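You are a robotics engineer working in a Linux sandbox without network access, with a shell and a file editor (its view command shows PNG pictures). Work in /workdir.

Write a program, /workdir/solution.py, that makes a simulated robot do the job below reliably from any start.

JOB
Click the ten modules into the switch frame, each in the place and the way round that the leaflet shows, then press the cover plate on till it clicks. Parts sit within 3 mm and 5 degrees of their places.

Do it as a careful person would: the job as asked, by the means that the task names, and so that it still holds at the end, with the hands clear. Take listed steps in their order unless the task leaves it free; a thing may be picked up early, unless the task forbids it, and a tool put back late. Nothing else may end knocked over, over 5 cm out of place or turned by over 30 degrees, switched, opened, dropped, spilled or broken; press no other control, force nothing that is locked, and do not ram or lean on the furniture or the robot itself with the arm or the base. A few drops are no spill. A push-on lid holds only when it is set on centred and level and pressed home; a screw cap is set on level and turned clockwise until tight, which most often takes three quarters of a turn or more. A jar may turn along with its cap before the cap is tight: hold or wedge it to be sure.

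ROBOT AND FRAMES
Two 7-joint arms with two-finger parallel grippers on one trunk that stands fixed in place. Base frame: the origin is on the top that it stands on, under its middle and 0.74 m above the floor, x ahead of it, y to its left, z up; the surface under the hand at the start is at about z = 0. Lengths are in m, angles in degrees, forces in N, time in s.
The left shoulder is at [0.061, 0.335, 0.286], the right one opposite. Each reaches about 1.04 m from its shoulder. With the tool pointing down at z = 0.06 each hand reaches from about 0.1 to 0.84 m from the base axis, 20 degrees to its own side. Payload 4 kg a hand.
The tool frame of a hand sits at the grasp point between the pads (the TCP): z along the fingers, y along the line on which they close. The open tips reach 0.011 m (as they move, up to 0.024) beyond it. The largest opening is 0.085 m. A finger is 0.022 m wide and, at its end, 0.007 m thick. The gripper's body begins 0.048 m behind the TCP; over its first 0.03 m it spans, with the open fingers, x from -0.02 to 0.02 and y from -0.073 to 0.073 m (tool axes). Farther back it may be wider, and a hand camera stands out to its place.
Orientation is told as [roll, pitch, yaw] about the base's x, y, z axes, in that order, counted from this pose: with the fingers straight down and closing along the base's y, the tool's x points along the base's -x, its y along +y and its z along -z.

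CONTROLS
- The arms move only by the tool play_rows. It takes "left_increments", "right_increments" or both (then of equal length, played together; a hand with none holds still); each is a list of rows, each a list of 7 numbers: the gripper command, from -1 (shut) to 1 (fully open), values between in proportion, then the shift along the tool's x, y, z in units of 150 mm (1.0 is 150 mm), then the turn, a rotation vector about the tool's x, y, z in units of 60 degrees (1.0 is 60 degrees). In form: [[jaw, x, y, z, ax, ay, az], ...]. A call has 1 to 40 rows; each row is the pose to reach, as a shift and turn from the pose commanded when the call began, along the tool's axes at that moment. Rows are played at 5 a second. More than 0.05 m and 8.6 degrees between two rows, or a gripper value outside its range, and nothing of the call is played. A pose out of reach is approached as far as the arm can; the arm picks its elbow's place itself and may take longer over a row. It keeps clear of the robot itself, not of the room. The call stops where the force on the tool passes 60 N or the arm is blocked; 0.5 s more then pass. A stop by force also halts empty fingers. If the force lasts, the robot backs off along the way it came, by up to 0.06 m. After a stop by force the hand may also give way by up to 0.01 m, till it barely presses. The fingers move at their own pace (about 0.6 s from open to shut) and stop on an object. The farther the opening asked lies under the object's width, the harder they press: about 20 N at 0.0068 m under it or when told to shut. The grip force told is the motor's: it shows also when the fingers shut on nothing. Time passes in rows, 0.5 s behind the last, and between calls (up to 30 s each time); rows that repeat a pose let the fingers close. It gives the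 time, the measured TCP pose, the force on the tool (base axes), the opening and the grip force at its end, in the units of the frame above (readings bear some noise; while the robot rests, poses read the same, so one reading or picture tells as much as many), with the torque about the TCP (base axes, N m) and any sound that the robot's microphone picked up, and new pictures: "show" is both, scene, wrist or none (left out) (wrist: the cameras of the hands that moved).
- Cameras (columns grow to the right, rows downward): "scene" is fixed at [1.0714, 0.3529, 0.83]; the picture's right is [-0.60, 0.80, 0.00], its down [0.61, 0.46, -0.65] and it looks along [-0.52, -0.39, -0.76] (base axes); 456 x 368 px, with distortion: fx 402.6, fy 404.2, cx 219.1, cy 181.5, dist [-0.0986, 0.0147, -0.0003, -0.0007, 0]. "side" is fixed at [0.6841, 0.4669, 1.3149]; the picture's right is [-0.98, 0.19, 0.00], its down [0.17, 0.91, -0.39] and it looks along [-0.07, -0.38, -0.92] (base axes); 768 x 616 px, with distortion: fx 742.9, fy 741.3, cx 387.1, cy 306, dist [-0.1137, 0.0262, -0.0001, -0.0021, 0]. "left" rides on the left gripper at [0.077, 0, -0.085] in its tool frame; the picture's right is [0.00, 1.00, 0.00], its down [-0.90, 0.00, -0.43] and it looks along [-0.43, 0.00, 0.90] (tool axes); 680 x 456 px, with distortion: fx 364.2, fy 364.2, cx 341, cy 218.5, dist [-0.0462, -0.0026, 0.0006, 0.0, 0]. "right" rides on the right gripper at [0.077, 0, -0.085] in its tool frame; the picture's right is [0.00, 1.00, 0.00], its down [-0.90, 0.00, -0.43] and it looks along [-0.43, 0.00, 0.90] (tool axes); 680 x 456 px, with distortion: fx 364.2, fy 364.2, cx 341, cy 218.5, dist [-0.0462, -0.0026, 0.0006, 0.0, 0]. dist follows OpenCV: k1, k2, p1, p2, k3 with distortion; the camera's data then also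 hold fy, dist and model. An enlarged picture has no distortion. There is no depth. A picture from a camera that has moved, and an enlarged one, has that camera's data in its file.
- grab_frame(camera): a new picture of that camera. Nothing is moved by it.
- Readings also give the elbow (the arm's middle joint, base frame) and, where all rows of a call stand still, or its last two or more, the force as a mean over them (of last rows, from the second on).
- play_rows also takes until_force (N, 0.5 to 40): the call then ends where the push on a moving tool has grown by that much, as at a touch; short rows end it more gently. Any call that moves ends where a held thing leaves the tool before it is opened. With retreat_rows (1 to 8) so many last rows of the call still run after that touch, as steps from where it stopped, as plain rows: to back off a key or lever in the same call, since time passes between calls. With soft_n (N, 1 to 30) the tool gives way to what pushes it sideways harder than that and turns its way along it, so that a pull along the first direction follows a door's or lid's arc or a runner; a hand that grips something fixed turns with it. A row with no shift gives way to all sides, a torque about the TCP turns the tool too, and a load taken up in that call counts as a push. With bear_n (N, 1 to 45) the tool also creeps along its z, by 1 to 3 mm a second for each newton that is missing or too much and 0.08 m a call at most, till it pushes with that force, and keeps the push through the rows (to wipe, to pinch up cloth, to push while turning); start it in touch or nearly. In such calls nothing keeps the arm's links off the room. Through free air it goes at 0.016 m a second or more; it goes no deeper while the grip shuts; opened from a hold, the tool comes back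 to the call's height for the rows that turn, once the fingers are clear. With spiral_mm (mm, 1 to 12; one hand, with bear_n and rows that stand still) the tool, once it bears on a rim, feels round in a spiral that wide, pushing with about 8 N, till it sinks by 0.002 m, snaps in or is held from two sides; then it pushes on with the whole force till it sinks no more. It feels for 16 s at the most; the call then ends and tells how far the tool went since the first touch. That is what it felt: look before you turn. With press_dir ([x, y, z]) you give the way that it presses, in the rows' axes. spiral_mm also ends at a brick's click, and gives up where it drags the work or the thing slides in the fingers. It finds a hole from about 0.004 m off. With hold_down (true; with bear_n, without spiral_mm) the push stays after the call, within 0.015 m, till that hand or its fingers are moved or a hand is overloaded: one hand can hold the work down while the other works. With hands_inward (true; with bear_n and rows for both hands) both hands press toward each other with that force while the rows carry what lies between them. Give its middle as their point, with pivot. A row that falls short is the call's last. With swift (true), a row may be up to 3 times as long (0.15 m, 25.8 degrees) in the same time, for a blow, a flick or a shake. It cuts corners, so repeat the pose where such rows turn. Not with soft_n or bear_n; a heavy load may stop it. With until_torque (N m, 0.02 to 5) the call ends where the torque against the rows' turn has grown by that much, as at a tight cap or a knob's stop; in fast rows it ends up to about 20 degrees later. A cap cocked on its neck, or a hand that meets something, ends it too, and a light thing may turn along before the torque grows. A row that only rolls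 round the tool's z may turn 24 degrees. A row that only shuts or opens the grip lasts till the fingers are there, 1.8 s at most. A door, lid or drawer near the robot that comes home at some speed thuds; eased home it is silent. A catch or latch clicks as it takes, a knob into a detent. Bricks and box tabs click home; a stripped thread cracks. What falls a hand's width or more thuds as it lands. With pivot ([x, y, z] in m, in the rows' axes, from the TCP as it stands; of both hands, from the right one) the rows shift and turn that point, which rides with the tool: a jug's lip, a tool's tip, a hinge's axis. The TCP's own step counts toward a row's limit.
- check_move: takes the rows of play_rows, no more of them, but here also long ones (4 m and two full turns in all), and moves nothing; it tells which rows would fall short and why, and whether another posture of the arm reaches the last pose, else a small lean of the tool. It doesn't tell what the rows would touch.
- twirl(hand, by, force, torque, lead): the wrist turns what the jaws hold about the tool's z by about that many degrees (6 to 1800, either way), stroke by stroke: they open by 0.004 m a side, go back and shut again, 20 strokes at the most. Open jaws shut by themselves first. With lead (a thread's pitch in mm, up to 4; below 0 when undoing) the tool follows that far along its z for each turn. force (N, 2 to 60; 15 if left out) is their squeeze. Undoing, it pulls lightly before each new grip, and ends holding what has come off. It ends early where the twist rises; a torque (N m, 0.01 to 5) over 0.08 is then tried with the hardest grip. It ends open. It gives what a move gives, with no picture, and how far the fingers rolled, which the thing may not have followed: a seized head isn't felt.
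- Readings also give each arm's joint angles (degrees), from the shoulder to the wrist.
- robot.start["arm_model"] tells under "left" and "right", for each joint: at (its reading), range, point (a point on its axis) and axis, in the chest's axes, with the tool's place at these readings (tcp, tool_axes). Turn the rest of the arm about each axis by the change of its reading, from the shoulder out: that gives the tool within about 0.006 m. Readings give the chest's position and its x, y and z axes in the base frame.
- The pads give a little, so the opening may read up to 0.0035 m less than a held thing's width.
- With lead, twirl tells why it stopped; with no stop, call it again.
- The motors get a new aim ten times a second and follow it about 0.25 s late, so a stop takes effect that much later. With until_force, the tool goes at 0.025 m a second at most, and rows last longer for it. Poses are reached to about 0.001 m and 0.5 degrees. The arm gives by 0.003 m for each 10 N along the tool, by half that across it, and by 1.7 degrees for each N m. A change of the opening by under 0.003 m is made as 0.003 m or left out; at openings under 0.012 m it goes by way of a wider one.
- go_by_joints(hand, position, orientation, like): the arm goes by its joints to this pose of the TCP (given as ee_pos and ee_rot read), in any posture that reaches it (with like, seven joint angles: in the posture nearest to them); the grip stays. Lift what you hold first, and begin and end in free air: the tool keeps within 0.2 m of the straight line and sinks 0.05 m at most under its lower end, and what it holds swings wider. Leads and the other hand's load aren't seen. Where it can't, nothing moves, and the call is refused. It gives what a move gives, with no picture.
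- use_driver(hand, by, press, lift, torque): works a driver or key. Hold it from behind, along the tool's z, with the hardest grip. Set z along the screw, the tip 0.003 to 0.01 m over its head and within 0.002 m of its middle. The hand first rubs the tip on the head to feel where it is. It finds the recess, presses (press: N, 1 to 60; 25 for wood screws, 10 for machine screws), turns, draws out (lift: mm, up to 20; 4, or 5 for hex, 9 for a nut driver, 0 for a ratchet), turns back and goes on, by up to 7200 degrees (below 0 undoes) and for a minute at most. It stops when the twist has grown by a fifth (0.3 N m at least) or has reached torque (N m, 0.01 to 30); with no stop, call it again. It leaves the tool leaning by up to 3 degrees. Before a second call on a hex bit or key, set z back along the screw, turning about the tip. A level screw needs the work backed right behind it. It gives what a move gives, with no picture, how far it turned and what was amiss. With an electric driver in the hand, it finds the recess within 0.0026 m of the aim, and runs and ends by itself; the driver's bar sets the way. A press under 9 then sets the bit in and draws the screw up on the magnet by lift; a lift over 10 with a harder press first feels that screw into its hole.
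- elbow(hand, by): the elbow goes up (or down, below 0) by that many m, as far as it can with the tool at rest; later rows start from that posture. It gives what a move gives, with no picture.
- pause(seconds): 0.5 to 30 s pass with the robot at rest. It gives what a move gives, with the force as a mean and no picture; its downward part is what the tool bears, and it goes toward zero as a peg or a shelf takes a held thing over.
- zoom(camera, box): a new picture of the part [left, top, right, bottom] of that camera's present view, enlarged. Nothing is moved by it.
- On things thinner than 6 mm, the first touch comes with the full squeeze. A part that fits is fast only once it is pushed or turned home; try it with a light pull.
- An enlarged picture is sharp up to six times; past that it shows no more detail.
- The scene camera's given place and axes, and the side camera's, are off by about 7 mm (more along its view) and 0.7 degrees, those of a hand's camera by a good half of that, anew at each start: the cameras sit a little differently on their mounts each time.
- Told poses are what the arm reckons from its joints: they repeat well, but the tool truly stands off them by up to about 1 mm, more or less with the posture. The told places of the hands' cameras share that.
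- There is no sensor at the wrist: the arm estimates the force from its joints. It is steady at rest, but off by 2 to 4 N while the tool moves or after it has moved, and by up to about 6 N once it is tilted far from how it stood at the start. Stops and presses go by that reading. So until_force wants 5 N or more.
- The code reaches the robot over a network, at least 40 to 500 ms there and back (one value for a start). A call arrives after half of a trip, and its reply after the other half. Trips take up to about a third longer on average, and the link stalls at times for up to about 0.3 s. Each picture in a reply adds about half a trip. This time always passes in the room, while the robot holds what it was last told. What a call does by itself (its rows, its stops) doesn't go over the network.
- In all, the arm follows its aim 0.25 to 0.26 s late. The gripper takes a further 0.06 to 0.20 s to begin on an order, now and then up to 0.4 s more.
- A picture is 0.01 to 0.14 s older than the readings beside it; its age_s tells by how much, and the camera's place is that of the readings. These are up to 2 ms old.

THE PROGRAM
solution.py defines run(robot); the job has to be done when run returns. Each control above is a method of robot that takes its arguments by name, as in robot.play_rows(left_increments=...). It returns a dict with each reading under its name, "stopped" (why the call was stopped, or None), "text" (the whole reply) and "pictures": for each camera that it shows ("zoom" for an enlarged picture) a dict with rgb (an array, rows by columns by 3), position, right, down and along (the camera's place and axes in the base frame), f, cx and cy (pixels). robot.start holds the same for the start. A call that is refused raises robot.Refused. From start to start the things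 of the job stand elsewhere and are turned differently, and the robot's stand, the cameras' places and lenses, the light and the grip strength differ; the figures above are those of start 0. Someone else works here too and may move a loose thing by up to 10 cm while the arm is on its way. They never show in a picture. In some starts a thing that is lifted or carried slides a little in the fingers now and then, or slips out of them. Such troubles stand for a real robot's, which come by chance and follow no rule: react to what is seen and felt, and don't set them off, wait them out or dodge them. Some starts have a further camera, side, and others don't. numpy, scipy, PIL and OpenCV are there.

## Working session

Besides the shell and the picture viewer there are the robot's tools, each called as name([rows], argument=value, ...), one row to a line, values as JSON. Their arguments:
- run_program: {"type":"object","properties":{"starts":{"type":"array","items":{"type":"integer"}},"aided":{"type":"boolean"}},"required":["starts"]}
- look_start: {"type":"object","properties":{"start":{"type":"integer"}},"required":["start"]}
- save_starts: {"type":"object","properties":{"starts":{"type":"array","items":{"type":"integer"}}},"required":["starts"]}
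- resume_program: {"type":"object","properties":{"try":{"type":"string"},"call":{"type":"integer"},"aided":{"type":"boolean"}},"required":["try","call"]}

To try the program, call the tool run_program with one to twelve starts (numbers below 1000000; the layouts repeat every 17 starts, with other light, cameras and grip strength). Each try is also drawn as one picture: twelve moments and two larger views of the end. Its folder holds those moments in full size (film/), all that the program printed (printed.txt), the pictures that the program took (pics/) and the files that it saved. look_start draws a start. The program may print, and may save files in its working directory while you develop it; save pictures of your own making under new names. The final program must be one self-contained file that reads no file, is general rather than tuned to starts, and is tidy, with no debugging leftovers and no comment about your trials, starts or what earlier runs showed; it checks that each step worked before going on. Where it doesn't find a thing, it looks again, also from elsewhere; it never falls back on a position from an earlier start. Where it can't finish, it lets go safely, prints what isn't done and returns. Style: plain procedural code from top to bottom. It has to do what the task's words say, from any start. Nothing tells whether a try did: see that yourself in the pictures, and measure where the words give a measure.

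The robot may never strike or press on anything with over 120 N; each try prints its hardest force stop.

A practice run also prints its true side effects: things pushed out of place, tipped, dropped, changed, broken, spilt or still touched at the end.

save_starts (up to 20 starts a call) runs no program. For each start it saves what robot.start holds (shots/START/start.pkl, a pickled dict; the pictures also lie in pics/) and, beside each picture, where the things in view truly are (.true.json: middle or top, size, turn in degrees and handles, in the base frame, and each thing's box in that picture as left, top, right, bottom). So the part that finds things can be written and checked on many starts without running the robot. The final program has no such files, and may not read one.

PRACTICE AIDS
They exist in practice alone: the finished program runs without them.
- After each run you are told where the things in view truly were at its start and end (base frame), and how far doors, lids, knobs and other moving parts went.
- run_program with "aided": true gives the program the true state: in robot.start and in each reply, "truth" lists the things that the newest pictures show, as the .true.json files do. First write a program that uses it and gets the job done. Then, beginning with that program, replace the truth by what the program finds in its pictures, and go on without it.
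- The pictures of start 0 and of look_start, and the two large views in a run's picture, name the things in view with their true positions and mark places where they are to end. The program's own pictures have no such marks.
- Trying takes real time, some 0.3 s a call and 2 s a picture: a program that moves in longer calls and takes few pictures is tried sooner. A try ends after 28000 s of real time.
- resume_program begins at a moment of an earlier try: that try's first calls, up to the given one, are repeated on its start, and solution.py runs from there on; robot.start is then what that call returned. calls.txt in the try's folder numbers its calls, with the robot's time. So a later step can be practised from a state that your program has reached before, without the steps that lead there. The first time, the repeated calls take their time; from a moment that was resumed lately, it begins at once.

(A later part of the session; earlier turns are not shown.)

```bash
cd /workdir && cat src/75_fit.py src/60_find.py
```

```text
# ---------------------------------------------------------------- putting the modules into the frame

HOVER = FLANGE_LOW + 0.016  # this far above its seat a module clears its neighbours


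def seat(frame, slot):
    """The pose of a part that is home in this slot; the cover's slot is the front."""
    if slot == "front":
        return frame @ pose(COVER_THICKNESS * Z)
    return frame @ pose(np.array([SLOT_X[slot[1]], ROW_Y[slot[0]], 0]) * MM - FLANGE_LOW * Z)


def kind_for(slot):
    return LEAFLET_ROWS[slot[0]][slot[1]]


def open_slots():
    return [slot for slot in SLOTS if all(module.slot != slot for module in world.modules)]


def plan_fit(module, slot):
    """The pick and the posture over the slot for an upright module, or None. The pads stay above the flange's foot."""
    all_grips = list(grips(module, holds(module)[0], range(-24, 25, 8), module.pose[2, 3] + FLANGE_LOW + 1.5 * MM))
    choices = []
    for pick in pick_choices(module, all_grips):
        T = seat(world.frame, slot) @ pick.pose
        posture, cost = reach_cost(pick.hand, T, shifted(T, STAND_OFF * Z), pick.blocks, pick.posture, least_bend=30)
        if cost < np.inf and clearance(placed(T, body_balls(pick.gap)), pick.blocks) > 0.008:
            choices.append((pick.cost + cost + abs(pick.tilt) / 8, pick, posture))
    return min(choices, key=first)[1:] if choices else None


def frame_as_seen(hand):
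    """The frame's pose in a picture taken from where the hand is, so that the errors of the arm cancel out."""
    view = close_view(hand, world.frame[:3, 3], 0.13)
    shape = frame_shape([module.slot for module in world.modules])
    loose = [each for part in parts() if part.slot not in SLOTS for each in solid_blocks(part)]
    frame, match = fit([view], shape, world.frame, leeway((2, 2, 1.5), (0.4, 0.4, 0.5)),
                       reaches=(2.5, 2, 1.5, 1, 0.7, 0.4), screens=stacked(grown(loose, MM) + leaflet_blocks()))
    return frame if support(match) > 0.6 and match.visible.sum() > 30 else world.frame


def enter_slot(slot):
    """Lowers the load into the slot, as far as it goes without force."""
    load = world.load
    for _ in range(3):
        slide_exactly(load.hand, shifted(seat(world.frame, slot), HOVER * Z) @ np.linalg.inv(load.held))
        planned = load.held
        if not measure_load() or apart(load.held, planned)[1] > 12 or apart(load.held, planned)[0] > 8 * MM:
            raise Setback("the module has slid in the fingers")
        T = seat(frame_as_seen(load.hand), slot) @ np.linalg.inv(load.held)
        slide_exactly(load.hand, shifted(T, HOVER * Z))
        height = lower(load.hand, shifted(T, 1.5 * MM * Z))
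        follow_load()
        if height < 8 * MM:
            return
        rise(load.hand, HOVER - height)
    raise Setback("the module does not enter its slot")


def fit_module(module, slot, pick, posture):
    pick_up(module, pick)
    carry(seat(world.frame, slot), posture)
    clicks = world.clicks
    enter_slot(slot)
    let_go(pick.hand, 0.008)
    module.slot, module.pose, module.clicked = slot, seat(world.frame, slot), world.clicks > clicks
    rise(pick.hand, STAND_OFF)
    check_seat(pick.hand, module)


def check_seat(hand, part):
    """Makes sure by a look that the part lies in its slot, the right way round, and returns its seat as seen."""
    target = seat(frame_as_seen(hand), part.slot)
    view = close_view(hand, middle_of(part), part.shape.radius + 0.02)
    T, match = fit([view], part.shape, shifted(target, 2 * MM * Z), leeway((1, 1, 2), (1, 1, 1)),
                   screens=screens_for(part))
    right = support(match) > 0.6
    if part is not world.cover:
        kind, T = read_face(view, make_part(part.shape, T)) or (None, T)
        right = right if kind is None else kind == part.kind
    if not right or apart(T, target)[0] > 5.5 * MM or apart(T, target)[1] > 3:
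        forget(part)
        raise Setback(f"the {part.kind} does not lie in its place")
    return target


def plan_press(point):
    """The hand, its pose with the shut fingertips on this point of the frame's front, and its posture before."""
    choices = []
    for hand in HANDS:
        blocks = obstacles(hand)
        for yaw, tilt in grid((0, 180), range(-24, 25, 8)):
            T = tips_on(point, world.frame[:3, :3] @ turn(Z, yaw) @ turn(Y, tilt) @ DOWN)
            posture, cost = reach_cost(hand, T, shifted(T, STAND_OFF * Z), blocks, joints(hand), least_bend=35)
            if clearance(placed(T, body_balls(0)), blocks) > 0.008:
                choices.append((cost + abs(tilt) / 8 + 2 * (hand in world.parked), hand, T, posture))
    return cheapest(choices, "no hand can press there")[1:]


def click_in(part):
    """Presses on the middle of the part with shut fingers, harder and harder, until it clicks."""
    top = 0 if part is world.cover else KNOBS.get(part.kind, (0, 0, 31))[2] * MM
    hand, T, posture = plan_press(apply(part.pose, top * Z))
    take_turn(hand)
    travel(hand, shifted(T, STAND_OFF * Z), posture)
    T = shifted(T, (check_seat(hand, part) - part.pose)[:3, 3])
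    slide(hand, shifted(T, 0.015 * Z), gap=0)
    clicks = world.clicks
    if lower(hand, shifted(T, -2 * MM * Z)) < 10 * MM:
        for force in (25, 35, 45):
            if world.clicks == clicks:
                slide(hand, rest=9, bear_n=force, press_dir=(-tool(hand)[2, :3]).tolist())
        part.full_presses += 1
    part.clicked = world.clicks > clicks or part.full_presses > 2
    rise(hand, STAND_OFF + T[2, 3] - tool(hand)[2, 3])


def work_on(module, slots):
    """Takes the module one step further: upright, known, into one of these slots."""
    if module.way != "upright" or not lies_flat(module):
        move_module(module)
    elif module.kind is None:
        identify(module)
    else:
        slot = next(slot for slot in slots if kind_for(slot) == module.kind)
        plan = plan_fit(module, slot)
        if plan:
            fit_module(module, slot, *plan)
        else:
            move_module(module)


# ---------------------------------------------------------------- a map of the bench

CELL = 0.004
MAP_X, MAP_Y = np.arange(-0.1, 1.15, CELL), np.arange(-0.7, 0.85, CELL)
CELLS = grid(MAP_X, MAP_Y).reshape(len(MAP_X), len(MAP_Y), 2)


def cells_at(height):
    return np.dstack([CELLS, np.full(CELLS.shape[:2], height)])


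def cells_near(point, radius):
    return np.linalg.norm(CELLS - point[:2], axis=2) < radius


def opened(cells, width):
    """The map without what is narrower than this many cells."""
    return cv2.morphologyEx(np.uint8(cells), cv2.MORPH_OPEN, np.ones((width, width))) > 0


def bench_map(views, height, covers=(), grain=1):
    """The cells at this height through which a view saw wood, and those where views saw only something else."""
    wood, seen = np.zeros((2, *CELLS.shape[:2]), bool)
    for view in views:
        pixels = project(view, cells_at(height))
        open_pixels = view.open & ~silhouette(view, block_corners(covers))
        wood |= opened(sample(wood_pixels(view) & open_pixels, pixels) > 0.7, grain)
        seen |= sample(open_pixels, pixels) > 0.99
    return wood, seen & ~wood


def blue_map(views, height):
    """The share of the views that saw each cell blue."""
    blue, seen = np.zeros((2, *CELLS.shape[:2]))
    for view in views:
        pixels = project(view, cells_at(height))
        blue += sample(np.clip(-off_wood(view)[..., 0] / 0.3 - 1.7, 0, 1) * view.open, pixels)
        seen += sample(view.open, pixels)
    return blue / np.maximum(seen, 1)


def find_pattern(layers, size, yaws, height):
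    """The score and pose at which a pattern fits the maps best.

    Each layer is a map and the boxes (x, y, half x, half y in mm) over which its mean counts toward the score.
    """
    steps = np.arange(-int(size / CELL), int(size / CELL) + 1) * CELL / MM
    choices = []
    for yaw in yaws:
        local = grid(steps, steps) @ turn(Z, yaw)[:2, :2]
        score = 0
        for layer, boxes in layers:
            inside = np.any([np.all(np.abs(local - box[:2]) < box[2:], 1) for box in boxes], 0).reshape(len(steps), -1)
            kernel = np.float32(inside / inside.sum())
            score += cv2.filter2D(np.float32(layer), -1, kernel, borderType=cv2.BORDER_CONSTANT)
        choices.append((score.max(), flat_pose(*CELLS.reshape(-1, 2)[score.argmax()], height, yaw)))
    return max(choices, key=first)


def border(half_x, half_y, width):
    """Four boxes round a rectangle."""
    return [box for side in (-1, 1) for box in ((side * (half_x + width / 2), 0, width / 2, half_y),
                                                (0, side * (half_y + width / 2), half_x, width / 2))]


def find_leaflet(views):
    """The leaflet stands on the bench with bare wood before and beside it. The wall is behind it and the robot."""
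    wood, solid = bench_map(views, 0, grain=6)
    foot = [(solid, [(0, 10, 210, 10)]), (wood, [(0, -10, 210, 10)])]
    rest = [(solid, [(0, 60, 210, 40)]), (wood, [(0, -100, 160, 60)]),
            (wood / 2, [(-230, 50, 20, 50)]), (wood / 2, [(230, 50, 20, 50)])]
    coarse = find_pattern(foot + rest, 0.27, range(0, 360, 6), 0)[1]
    near = cells_near(coarse[:, 3], 0.3)
    layers = [(3 * near * layer, boxes) for layer, boxes in foot] + rest
    score, leaflet = find_pattern(layers, 0.27, heading(coarse[:, 0]) + np.arange(-14, 15), 0)
    if score < 6.8:
        raise Setback("the leaflet was not found")
    _, labels, stats, _ = cv2.connectedComponentsWithStats(np.uint8(opened(wood, 12)))
    bench = np.uint8(labels == 1 + stats[1:, cv2.CC_STAT_AREA].argmax())
    walls = []
    for yaw in range(-3, 4):
        T = leaflet @ pose(axes=turn(Z, yaw))
        edge, shoulder = (apply(np.linalg.inv(T), points)[:, 1].max()
                          for points in (cells_at(0)[bench > 0], [arm.shoulder for arm in world.arms.values()]))
        depth = max(np.clip(edge, LEAFLET_DEPTH, LEAFLET_DEPTH + 0.03), shoulder + 0.115)
        walls.append((2 * depth - shoulder, T @ pose(depth * Y)))
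    world.leaflet, world.wall = leaflet, min(walls, key=first)[1]
    world.bench = cv2.fillConvexPoly(bench, cv2.convexHull(cv2.findNonZero(bench)), 1) > 0


def correct_leaflet(views):
    """Puts the leaflet's foot on the line where the wood ends in these views."""
    wood, solid = bench_map(views, 0, grain=3)
    x, y, _ = np.moveaxis(apply(np.linalg.inv(world.leaflet), cells_at(0)), -1, 0)
    near = (np.abs(x) < 0.18) & (np.abs(y) < 0.04)
    if min(np.sum(wood & near), np.sum(solid & near)) > 300:
        lines = grid(np.arange(-0.03, 0.031, 0.002), np.arange(-0.08, 0.081, 0.01))
        votes = (y[near] > lines[:, :1] + lines[:, 1:] * x[near]) @ (1.0 * solid[near] - wood[near])
        offset, slope = lines[votes.argmax()]
        world.leaflet = world.leaflet @ flat_pose(0, offset, 0, np.degrees(slope))


def rough_frame(views):
    wood, solid = bench_map(views, FRAME_HEIGHT)
    layers = [(solid - blue_map(views, FRAME_HEIGHT), [(0, 0, 83, 68)]), (wood, border(83, 68, 24))]
    score, T = find_pattern(layers, 0.14, range(0, 180, 3), FRAME_HEIGHT)
    return T if score > 1.4 else None


def rough_cover(views):
    choices = []
    for height in np.add((BATTEN_HEIGHT, FRAME_HEIGHT + 0.012), COVER_THICKNESS):
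        blue = blue_map(views, height)
        layers = [(blue, border(68, 59, 18) + [(0, 0, 68, 13)]),
                  (-blue, border(89, 74, 20) + [(0, y, 68, 23) for y in ROW_Y])]
        choices.append(find_pattern(layers, 0.15, range(0, 180, 3), height))
    score, T = max(choices, key=first)
    return T if score > 0.35 else None
```

```bash
cd /workdir && cat src/90_run.py dev/build.py dev/log.py; cat dev/cal1.py dev/cal2.py | head -120; ls dev/xlib.py; ls runs/029_start31337 | head -30; ls runs/029_start31337/pics | head -40
```

```text
# ---------------------------------------------------------------- the job

PATIENCE = 90  # steps that may pass between two clicks; a search of the whole bench counts for ten more


def set_up(robot):
    """Fills the world from the robot's start, and returns the start's pictures as views."""
    start = robot.start
    vars(world).update(
        robot=robot, now=dict(start), random=np.random.default_rng(1), parked=set(), cameras={}, mount_errors={},
        arms={hand: read_arm(start["arm_model"][hand], start["chest position"]) for hand in HANDS},
        gaps=dict.fromkeys(HANDS, FULL_OPENING), wood={}, wood_counts={}, wood_colours={}, clicks=0, load=None,
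        parking={}, bare=np.zeros(CELLS.shape[:2], bool), lost_at=None, leaflet=None, wall=None, bench=None, frame=None,
        cover=None, battens=[], modules=[], clutter=[], troubles=[], patience=PATIENCE)
    views = [make_view(camera, picture) for camera, picture in start["pictures"].items()]
    for view in views:
        learn_wood(view)
        if view.camera in HANDS:
            world.cameras[view.camera] = SimpleNamespace(mount=np.linalg.inv(tool(view.camera)) @ view.told,
                                                         f=view.f, centre=view.centre, size=view.open.shape[::-1])
    return views


def look_round(views):
    """Finds the leaflet and the wall, if need be in further views with the hands turned where they are."""
    for yaw in (40, -80, 40):
        try:
            return find_leaflet(views)
        except Setback:
            for hand in HANDS:
                slide(hand, nudged(tool(hand), np.array([0, 0, 0.02, 0, 0, np.radians(yaw)])))
                views.append(wide_view(hand))
    return find_leaflet(views)


def recover():
    """After a setback: empties the working hand and draws it back into free air."""
    hand = working_hand()
    for _ in range(3):
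        try:
            if world.load:
                follow_load()
                put_back()
            elif clearance(placed(tool(hand), hand_balls(opening(hand))), obstacles(hand)) < 0.015:
                rise(hand, STAND_OFF)
            return
        except Setback:
            continue
    if world.load:
        lower(hand, shifted(tool(hand), -middle_of(world.load.part)[2] * Z), force=8)
        forget(world.load.part)
        let_go(hand, 0.008)
        rise(hand, STAND_OFF)


def next_step():
    """One step of the job: the top row, the bottom row, then the cover, each part clicked home before the next.

    Strays are taken down first, as they may be in the way.
    """
    slots = [slot for slot in open_slots() if slot[0] == open_slots()[0][0]]
    wanted = [None, *map(kind_for, slots)] if slots else ["cover"]
    unclicked = [part for part in parts() if part.slot and not part.clicked]
    loose = [part for part in parts() if part.slot is None and part.kind in wanted]
    candidates = list(filter(is_stray, parts())) + (unclicked or loose)
    if world.lost_at is not None:
        focus, world.lost_at = world.lost_at, None
        find_parts(focus)
    elif not candidates:
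        world.patience -= 10
        world.modules = [module for module in world.modules if module.slot]
        find_parts(world.frame[:3, 3])
    else:
        place = tool(working_hand())[:3, 3]
        part = min(candidates, key=lambda each: (failures(each) - 3 * is_stray(each) - 0.5 * (each.way == "upright")
                                                 - 0.3 * each.double + np.linalg.norm(middle_of(each) - place)))
        place = middle_of(part)
        try:
            if part.slot:
                click_in(part)
            elif part is world.cover:
                work_on_cover(part)
            else:
                work_on(part, slots)
        except Setback:
            world.troubles.append(place)
            if part.slot is None and troubles_at(place) % 5 == 0:
                forget(part)
            raise


def still_to_do():
    done = [part.slot for part in parts() if part.clicked]
    return ([f"the {kind_for(slot)} in row {slot[0] + 1}, place {slot[1] + 1}" for slot in SLOTS if slot not in done]
            + ["the cover plate"] * ("front" not in done))


def assemble():
    """Takes step after step until all is clicked in, or until too many steps in a row have brought nothing."""
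    while still_to_do() and world.patience > 0:
        count = len(still_to_do())
        try:
            next_step()
        except Setback:
            recover()
        world.patience = PATIENCE if len(still_to_do()) < count else world.patience - 1


def run(robot):
    try:
        look_round(set_up(robot))
        world.parking = {hand: parking_posture(hand) for hand in HANDS}
        find_frame()
        assemble()
        park(working_hand())
    except Setback as setback:
        print(f"Stopped: {setback}.")
    if still_to_do():
        print("Not clicked in:", "; ".join(still_to_do()))
import glob,sys
def source(): return ''.join(open(f).read() for f in sorted(glob.glob('/workdir/src/*.py')))
if __name__=='__main__':
    s=source()
    for f in sys.argv[1:]: s+='\n\n'+open(f).read()
    open('/workdir/solution.py','w').write(s); print(s.count('\n'),'lines')
import pickle, time as _time, functools, traceback, sys, glob
DEV = SimpleNamespace(n=0, out=open('/dev/null', 'wb') if __name__ != 'replay' else None, k=0, dir='.', j=[], verbose=True, view=None, fit=None, face=None)
def _pack(r):
    r = dict(r); r['pictures'] = {c: dict(p, rgb=cv2.imencode('.png', p['rgb'], [cv2.IMWRITE_PNG_COMPRESSION, 1])[1]) for c, p in (r.get('pictures') or {}).items()}
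    return r
np.set_printoptions(legacy='1.25', suppress=True, linewidth=200)
DEV.log = open('log.txt', 'w') if DEV.out else sys.stdout
def L(*a): print('[%d %.0fs]' % (DEV.n, world.now['t']), *a, file=DEV.log, flush=True)
def P(T): return '(%.1f %.1f %.1f | %.1f %.1f)' % (*T[:3, 3] * 1e3, heading(T[:, 0]) if abs(T[2, 0]) < .7 else heading(T[:, 1]) - 90, np.degrees(np.arccos(np.clip(abs(T[2, 2]), 0, 1))))
def M(m): return '%s/%s%s %s' % (m.kind, m.way, '2' if m.double else '', P(m.pose))
_command = command
DEV.t0 = _time.time(); DEV.setbacks = 0; DEV.limit = 7000
def guard():
    if _time.time() - DEV.t0 > DEV.limit or DEV.setbacks > 40: raise RuntimeError('dev guard')
def command(name, **a):
    guard()
    try: r = _command(name, **a)
    except Setback as e:
        L('REFUSED', e)
        if DEV.out: pickle.dump((name, a, str(e)), DEV.out)
        raise
    DEV.n += 1
    extra = [l for l in r['text'].split('\n') if not l.startswith(('t:', 'left', 'right', 'chest'))]
    if name not in ('zoom', 'grab_frame') and (extra or r['stopped']): L(name, r['stopped'] and r['stopped'][:90], [e[:90] for e in extra if not e.startswith('stopped')])
    return r
def show(view, items, tag):
    im = np.uint8(np.clip(view.rgb[:, :, ::-1] * (110 / np.median(view.rgb.max(2))) ** .7, 0, 255)); im[view.open == 0] //= 2
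    for shape, T, m in items:
        px, _, vis = edge_pixels(view, shape, T)
        for k, u in enumerate(px):
            if (m.visible if m else vis)[k]: cv2.circle(im, u.round().astype(int).tolist(), 1, (0, 255, 0) if m is None or m.weights[k] > .25 else (0, 0, 255), -1)
    DEV.k += 1; cv2.imwrite('%s/v%03d_%d_%s.jpg' % (DEV.dir, DEV.n, DEV.k, tag), im, [cv2.IMWRITE_JPEG_QUALITY, 80])
def checkpoint(tag):
    w = {k: v for k, v in vars(world).items() if k != 'robot'}
    pickle.dump(w, open('%s/w%03d_%s.pk' % (DEV.dir, DEV.n, tag), 'wb'))
def wrap(name, after, always=False):
    f = globals()[name]
    def g(*a, **k):
        try: r = f(*a, **k)
        except Setback as e:
            if not getattr(e, 'told', 0): L(name, 'SETBACK', e); e.told = 1; DEV.setbacks += 1; guard()
            if always: after(None, *a, **k)
            raise
        after(r, *a, **k); return r
    globals()[name] = g
_cv = close_view
def close_view(*a): DEV.view = _cv(*a); return DEV.view
wrap('fit', lambda r, views, shape, *a, **k: setattr(DEV, 'fit', (shape, *r)))
def top(n=3): j = sorted(DEV.j, key=lambda x: -x[0] - x[1])[:n]; DEV.j = []; return j
def _fm(r, view, point, *a, **k):
    L('module near', point[:2].round(3), r and M(r), 'judged', top()); show(view, [(r.shape, r.pose, None)] if r else [], 'mod')
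wrap('judge', lambda r, *a: DEV.j.append(tuple(round(float(x), 2) for x in r)))
wrap('find_module', _fm)
def _ff(r, view, shape, *a):
    L('flat', r is not None, P(DEV.fit[1]), round(support(DEV.fit[2]), 2)); show(view, [DEV.fit], 'flat')
wrap('find_flat_part', _ff)
wrap('calibrate', lambda r, h: L('cal', h, P(world.frame), (world.mount_errors[h][:3, 3] * 1e3).round(2), Rotation.from_matrix(world.mount_errors[h][:3, :3]).as_rotvec(degrees=True).round(2)))
wrap('wide_view', lambda r, h: show(r, [], 'wide'))
wrap('plan_way', lambda r, h, goal, *a, **k: len(r) > 2 and L(' vias', len(r) - 2))
wrap('travel', lambda r, h, T, q, *a, **k: L(' travel', h, P(T), 'q', q.round(), 'dq', np.abs(joints(h) - q).max().round(1)))
def _la(r, hand, m, *a):
    L('again', M(m), 'judged', top()); show(DEV.view, [(m.shape, m.pose, None)], 'again')
wrap('look_again', _la, True)
_ml = measure_load
def measure_load():
    ld = world.load; held = ld.held; DEV.j = []; r = _ml(); m = ld.part; view = DEV.view
    d = ld.held @ np.linalg.inv(held); c = np.array([0, 0, .018]); match = match_edges(view, m.shape, m.pose, .0005)
    L('held: slip', ((apply(d, c) - c) * 1e3).round(1), Rotation.from_matrix(d[:3, :3]).as_rotvec(degrees=True).round(1), r, 'like %.2f sup %.2f' % (max(j[0] for j in DEV.j), support(match)), 'gap', opening(ld.hand), len(DEV.j)); DEV.j = []
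    show(view, [(m.shape, m.pose, match)], 'held'); return r
def PK(p): return '%s tilt %d w %.1f gap %.1f cost %.1f' % (p.hand, p.tilt, p.width * 1e3, p.gap * 1e3, p.cost)
wrap('plan_move', lambda r, m: L('plan_move', M(m), r and (PK(r[0]), '->', way_of(r[1]), P(r[1]))))
wrap('plan_drag', lambda r, m, top, s: L('DRAG', M(m), r[0], P(r[1]), s.round(3)))
wrap('plan_fit', lambda r, m, s: L('plan_fit', M(m), s, r and (PK(r[0]), r[1].round())))
wrap('plan_cover', lambda r, c: L('plan_cover', M(world.cover), r and (PK(r[0]), (r[0].pose[:3, 3] * 1e3).round(1), r[2].round())))
wrap('plan_press', lambda r, p: L('plan_press', r[0], P(r[1]), r[2].round()))
def _sl(r, hand, T=None, *a, **k):
    k.pop('press_dir', 0)
    L(' slide', k, T is not None and ((tool(hand) - T)[:3, 3] * 1e3).round(1), 'z %.1f' % (tool(hand)[2, 3] * 1e3), 'F', r[hand + '_contact_force'], 'gap', opening(hand))
wrap('slide', _sl)
def _fs(r, hand, *a):
    _, T, m = DEV.fit; L('frame seen', r is not world.frame, ((T - world.frame)[:3, 3] * 1e3).round(1), '%.1f sup %.2f of %d' % (apart(T, world.frame)[1], support(m), m.visible.sum())); show(DEV.view, [DEV.fit], 'frame'); DEV.frame = r
wrap('frame_as_seen', _fs)
def _cs(r, hand, m):
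    _, T, match = DEV.fit; t = seat(DEV.frame, m.slot); L('seat', m.kind, r is not None, ((T - t)[:3, 3] * 1e3).round(1), '%.1f sup %.2f of %d' % (apart(T, t)[1], support(match), match.visible.sum()), DEV.face); show(DEV.view, [DEV.fit], 'seat')
wrap('check_seat', _cs, True)
wrap('read_face', lambda r, *a: setattr(DEV, 'face', r and r[0]))
wrap('click_in', lambda r, m: L('CLICK', m.kind, m.slot, m.clicked, m.full_presses))
wrap('next_step', lambda r: checkpoint('step'))
wrap('recover', lambda r: (L('recovered', world.load and 'LOADED'), checkpoint('recovered')))
wrap('find_parts', lambda r, f, **k: L('PARTS', len(world.modules), world.cover is not None, [(T[:2, 3].round(3), h[:2].round(3)) for T, h in world.clutter]))
DEV.es = []
wrap('edge_score', lambda r, *a: DEV.es.append(round(float(r), 2)))
_sn = stray_near
def stray_near(views, shape, point):
    guard(); DEV.es = []; t = _time.process_time(); checkpoint('tile') if getattr(DEV, 'tiled', 0) != DEV.n else 0; DEV.tiled = DEV.n
    res = _sn(views, shape, point); r = make_part(shape, res[1]) if res[0] > .76 else None
    L('stray', (point * 1e3).round().tolist(), MODULE.index(shape) if 0 else int(shape is MODULE[1]), r and M(r), max(DEV.es, default=0), '%.1fs' % (_time.process_time() - t))
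    if r:
        for v in views: show(v, [(r.shape, r.pose, match_edges(v, r.shape, r.pose, .0005, screens_for()))], 'stray')
    return res
wrap('find_cover', lambda r, v: world.cover and L('cover', M(world.cover)))
wrap('note_seat', lambda r, m, s: L('note_seat', M(m), m.slot))
def resume(robot, path):
    begin(robot); vars(world).update(pickle.load(open(glob.glob('/workdir/runs/' + path + '*')[0], 'rb'))); world.robot = robot; world.now.update(robot.start)
    vars(world).setdefault('troubles', [])
    for p in parts(): p.shape = COVER if p.kind == 'cover' else MODULE[p.double]
def begin(robot):
    if DEV.out: pickle.dump(('start', {}, _pack(robot.start)), DEV.out)
_run = run
def run(robot):
    begin(robot)
    try: _run(robot)
    except Exception as e: L('CRASH', traceback.format_exc()); print('CRASH', repr(e)[:100])
    L('END', len(still_to_do()), 'wall %.0f cpu %.0f' % (_time.time() - DEV.t0, _time.process_time()))
import numpy as np, cv2, pickle, sys
from scipy.spatial.transform import Rotation
from scipy.spatial import ConvexHull
from scipy.optimize import least_squares
MM=1e-3; X,Y,Z=np.eye(3)
exec(open('src/10_geom.py').read())
def load(f):
    p,r=pickle.load(open(f,'rb'))
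    return dict(name=f,rgb=p['rgb'],log=cv2.GaussianBlur(np.log(p['rgb'].astype(np.float32)+15),(0,0),.7),told=pose(p['position'],Rotation.from_matrix(np.c_[p['right'],p['down'],p['along']]).as_matrix()),f=p['f'],c=np.array([p['cx'],p['cy']]))
def proj(v,C,P):
    q=(P-C[:3,3])@C[:3,:3]; return q[:,:2]/q[:,2:]*v['f']+v['c']
def match(v,C,sh,T,reach):
    P=apply(T,sh['points']); uv=proj(v,C,P); t=proj(v,C,P+MM*sh['tangents']@T[:3,:3].T)-uv
    t/=np.linalg.norm(t,axis=1)[:,None]; n=t[:,::-1]*[1,-1]
    H,W=v['rgb'].shape[:2]; sc=v['f']/np.linalg.norm(T[:3,3]-C[:3,3])
    ok=~hidden(P,C[:3,3],sh,T)&(uv>5).all(1)&(uv<[W-5,H-5]).all(1)
    r=max(reach*sc,1.5); k=np.arange(-int(2*r)-3,int(2*r)+4)
    m=(uv[:,None]+k[None,:,None]*n[:,None])
    pr=sum(cv2.remap(v['log'],(m+j*t[:,None]).astype(np.float32),None,1,borderMode=cv2.BORDER_REPLICATE) for j in(-2,0,2))/3
    g=np.linalg.norm(pr[:,2:]-pr[:,:-2],axis=2); a,b,c=g[:,:-2],g[:,1:-1],g[:,2:]
    off=k[2:-2]+.5*(a-c)/np.minimum(a-2*b+c,-1e-6)
    s=np.where((b>=a)&(b>c)&(b>.04),np.sqrt(np.minimum(b,.4)),0)*np.exp(-.5*(off/r)**2)
    i=s.argmax(1); j=np.arange(len(i)); w=s[j,i]*ok
    return n,np.sum(n*uv,1)+np.clip(off[j,i],-99,99),w,sc
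def cam(v,m): return v['told']@pose(m[:3]*MM,Rotation.from_rotvec(m[3:],degrees=True).as_matrix())
def draw(v,C,sh,T):
    im=v['rgb'][:,:,::-1].copy(); P=apply(T,sh['points'])
    for u in proj(v,C,P[~hidden(P,C[:3,3],sh,T)]): cv2.circle(im,tuple(int(x) for x in u.round()),1,(0,0,255),-1)
    return im
def solve(views,build,d0,Tf,t0,m0,freem,reaches,wd=.05):
    nv=len(views); d0=np.array(d0,float); nd=len(d0); nt=len(t0)
    x=np.r_[d0,t0,m0,np.zeros(6*nv)]
    def un(x): return build(x[:nd],d0),Tf(x[nd:nd+nt]),[nudged(cam(v,x[nd+nt:nd+nt+6]),x[nd+nt+6+6*i:][:6]*np.r_[[MM]*3,[.002]*3]) for i,v in enumerate(views)]
    for reach in reaches:
        sh,T,Cs=un(x); M=[match(v,C,sh,T,reach*MM) for v,C in zip(views,Cs)]
        def res(x):
            sh,T,Cs=un(x); P=apply(T,sh['points'])
            return np.concatenate([(np.sum(proj(v,C,P)*n,1)-tg)/sc/MM*w/reach for v,C,(n,tg,w,sc) in zip(views,Cs,M)]+[x[nd+nt+6:]*1.0,(x[nd+nt:nd+nt+6]-m0)*(.01 if freem else 100),(x[:nd]-d0)*(wd if reach<1.1 else 30)])
        x=least_squares(res,x,max_nfev=4,diff_step=None).x
    print('dims',x[:nd].round(2),'T',x[nd:nd+nt].round(2),'mount',x[nd+nt:nd+nt+6].round(2)); print(x[nd+nt+6:].reshape(-1,6).round(1))
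    sh,T,Cs=un(x); return x,[draw(v,C,sh,T) for v,C in zip(views,Cs)]
def shape_fixed(ef,d,d0,sp):
    e,s=ef(d); e0,_=ef(d0); P=[];Tn=[]
    for (a,b),(a0,b0) in zip(e,e0):
        n=int(np.linalg.norm(b0-a0)/sp)
        if n>1:
            k=(np.arange(n)+1)[:,None]/(n+1); P.append(a+(b-a)*k); Tn.append(np.tile((b-a)/np.linalg.norm(b-a),(n,1)))
    return dict(points=np.vstack(P),tangents=np.vstack(Tn),planes=[np.unique(ConvexHull(np.vstack(c)).equations.round(6),axis=0) for c in s])
def frame_e(d):
    hx,hy,row,sy,sx,wx,p1,p2,th=d
    e=outline(ring(0,hx,hy)); so=[[ring(0,hx,hy),ring(-th,hx,hy)]]; e+=outline(ring(-th,hx,hy))
    for y in(-row,row):
        for x,w in((-p2,sx),(-p1,sx),(0,wx),(p1,sx),(p2,sx)): e+=outline(ring(0,w,sy,x,y))
    return e,so
if __name__=='__main__':
    views=[load(f'runs/006_start0/fz{n}.pkl') for n in(0,1,2,3,4,5,7,8)]
    x,ims=solve(views,lambda d,d0:shape_fixed(frame_e,d,d0,.006),[83,68,36,19.3,9.9,21.1,33.75,56.25,5],lambda t:flat_pose(*(t[:3]*MM),t[3]),[619.5,23.5,49,180.5],np.array([-2.5,0,0,0,0,0.]),True,[4,3,2,1.5,1,.7,.5,.4])
    from mont import mont; mont('view/a.png',ims[:4],2,680)
from cal1 import *
from mont import mont
m0=np.array([-0.51,0.65,-2.6,0.6,-0.49,0.69])
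def mod_e(d):
    bx,by,ch,cx,cy,fz,fx,fy,tz,tc=d
    body=[ring(0,bx-cx,by-cy),ring(ch,bx,by),ring(fz,bx,by)]; fl=[ring(fz,fx,fy),ring(tz,fx,fy),ring(31,fx-tc,fy-tc)]
    return loft_edges(body)+loft_edges(fl),[body,fl,[ring(31,8.5,18),ring(33,8.5,18)]]
views=[load(f'runs/003_start0/mz{n}.pkl') for n in range(8,13)]+[load(f'runs/006_start0/mz{n}.pkl') for n in(0,2,3,4)]
def Tf(t): return pose(t[:3]*MM,turn(Z,t[3])@turn(Y,t[4]))@pose([0,0,-.0175])
x,ims=solve(views,lambda d,d0:shape_fixed(mod_e,d,d0,.002),[9.4,19,4,1.5,1.5,22,11,22.5,30,.8],Tf,[421,175,11,231,85],m0,False,[2,1.5,1,.7,.5,.4,.3,.25])
def cov_e(d):
    hx,hy,row,wx,wy,th=d
    so=[[ring(0,hx,hy),ring(-th,hx,hy)]]; e=loft_edges(so[0])
    for y in(-row,row): e+=outline(ring(0,wx,wy,0,y))
    return e,so
views=[load(f'runs/006_start0/cz{n}.pkl') for n in range(4)]+[load(f'runs/005_start0/cz{n}.pkl') for n in range(3)]
x,im2=solve(views,lambda d,d0:shape_fixed(cov_e,d,d0,.006),[89,74,36,68,23,8],lambda t:flat_pose(*(t[:3]*MM),t[3]),[858,-45,26,-171],m0,False,[3,2,1.5,1,.7,.5,.4])
mont('view/a.png',ims[:6]+im2[:3],3,560)
dev/xlib.py
calls.txt
film
film.png
log.txt
pics
printed.txt
solution.py
v003_1_wide.jpg
v005_2_flat.jpg
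v007_3_flat.jpg
v009_4_flat.jpg
v011_5_flat.jpg
v013_6_flat.jpg
v016_7_flat.jpg
v018_8_flat.jpg
v020_9_flat.jpg
v022_10_flat.jpg
v024_11_flat.jpg
v026_12_wide.jpg
v028_13_flat.jpg
v030_14_mod.jpg
v032_15_mod.jpg
v034_16_mod.jpg
v036_17_mod.jpg
v038_18_mod.jpg
v040_19_mod.jpg
v042_20_mod.jpg
v044_21_mod.jpg
v046_22_mod.jpg
v048_23_mod.jpg
000_left.json
000_left.png
000_right.json
000_right.png
000_scene.json
000_scene.png
000_side.json
000_side.png
005_left.json
005_left.png
008_zoom.json
008_zoom.png
010_zoom.json
010_zoom.png
013_zoom.json
013_zoom.png
016_zoom.json
016_zoom.png
018_zoom.json
018_zoom.png
022_zoom.json
022_zoom.png
025_zoom.json
025_zoom.png
028_zoom.json
028_zoom.png
031_zoom.json
031_zoom.png
034_zoom.json
034_zoom.png
036_right.json
036_right.png
039_zoom.json
039_zoom.png
041_zoom.json
041_zoom.png
044_zoom.json
044_zoom.png
046_zoom.json
046_zoom.png
```

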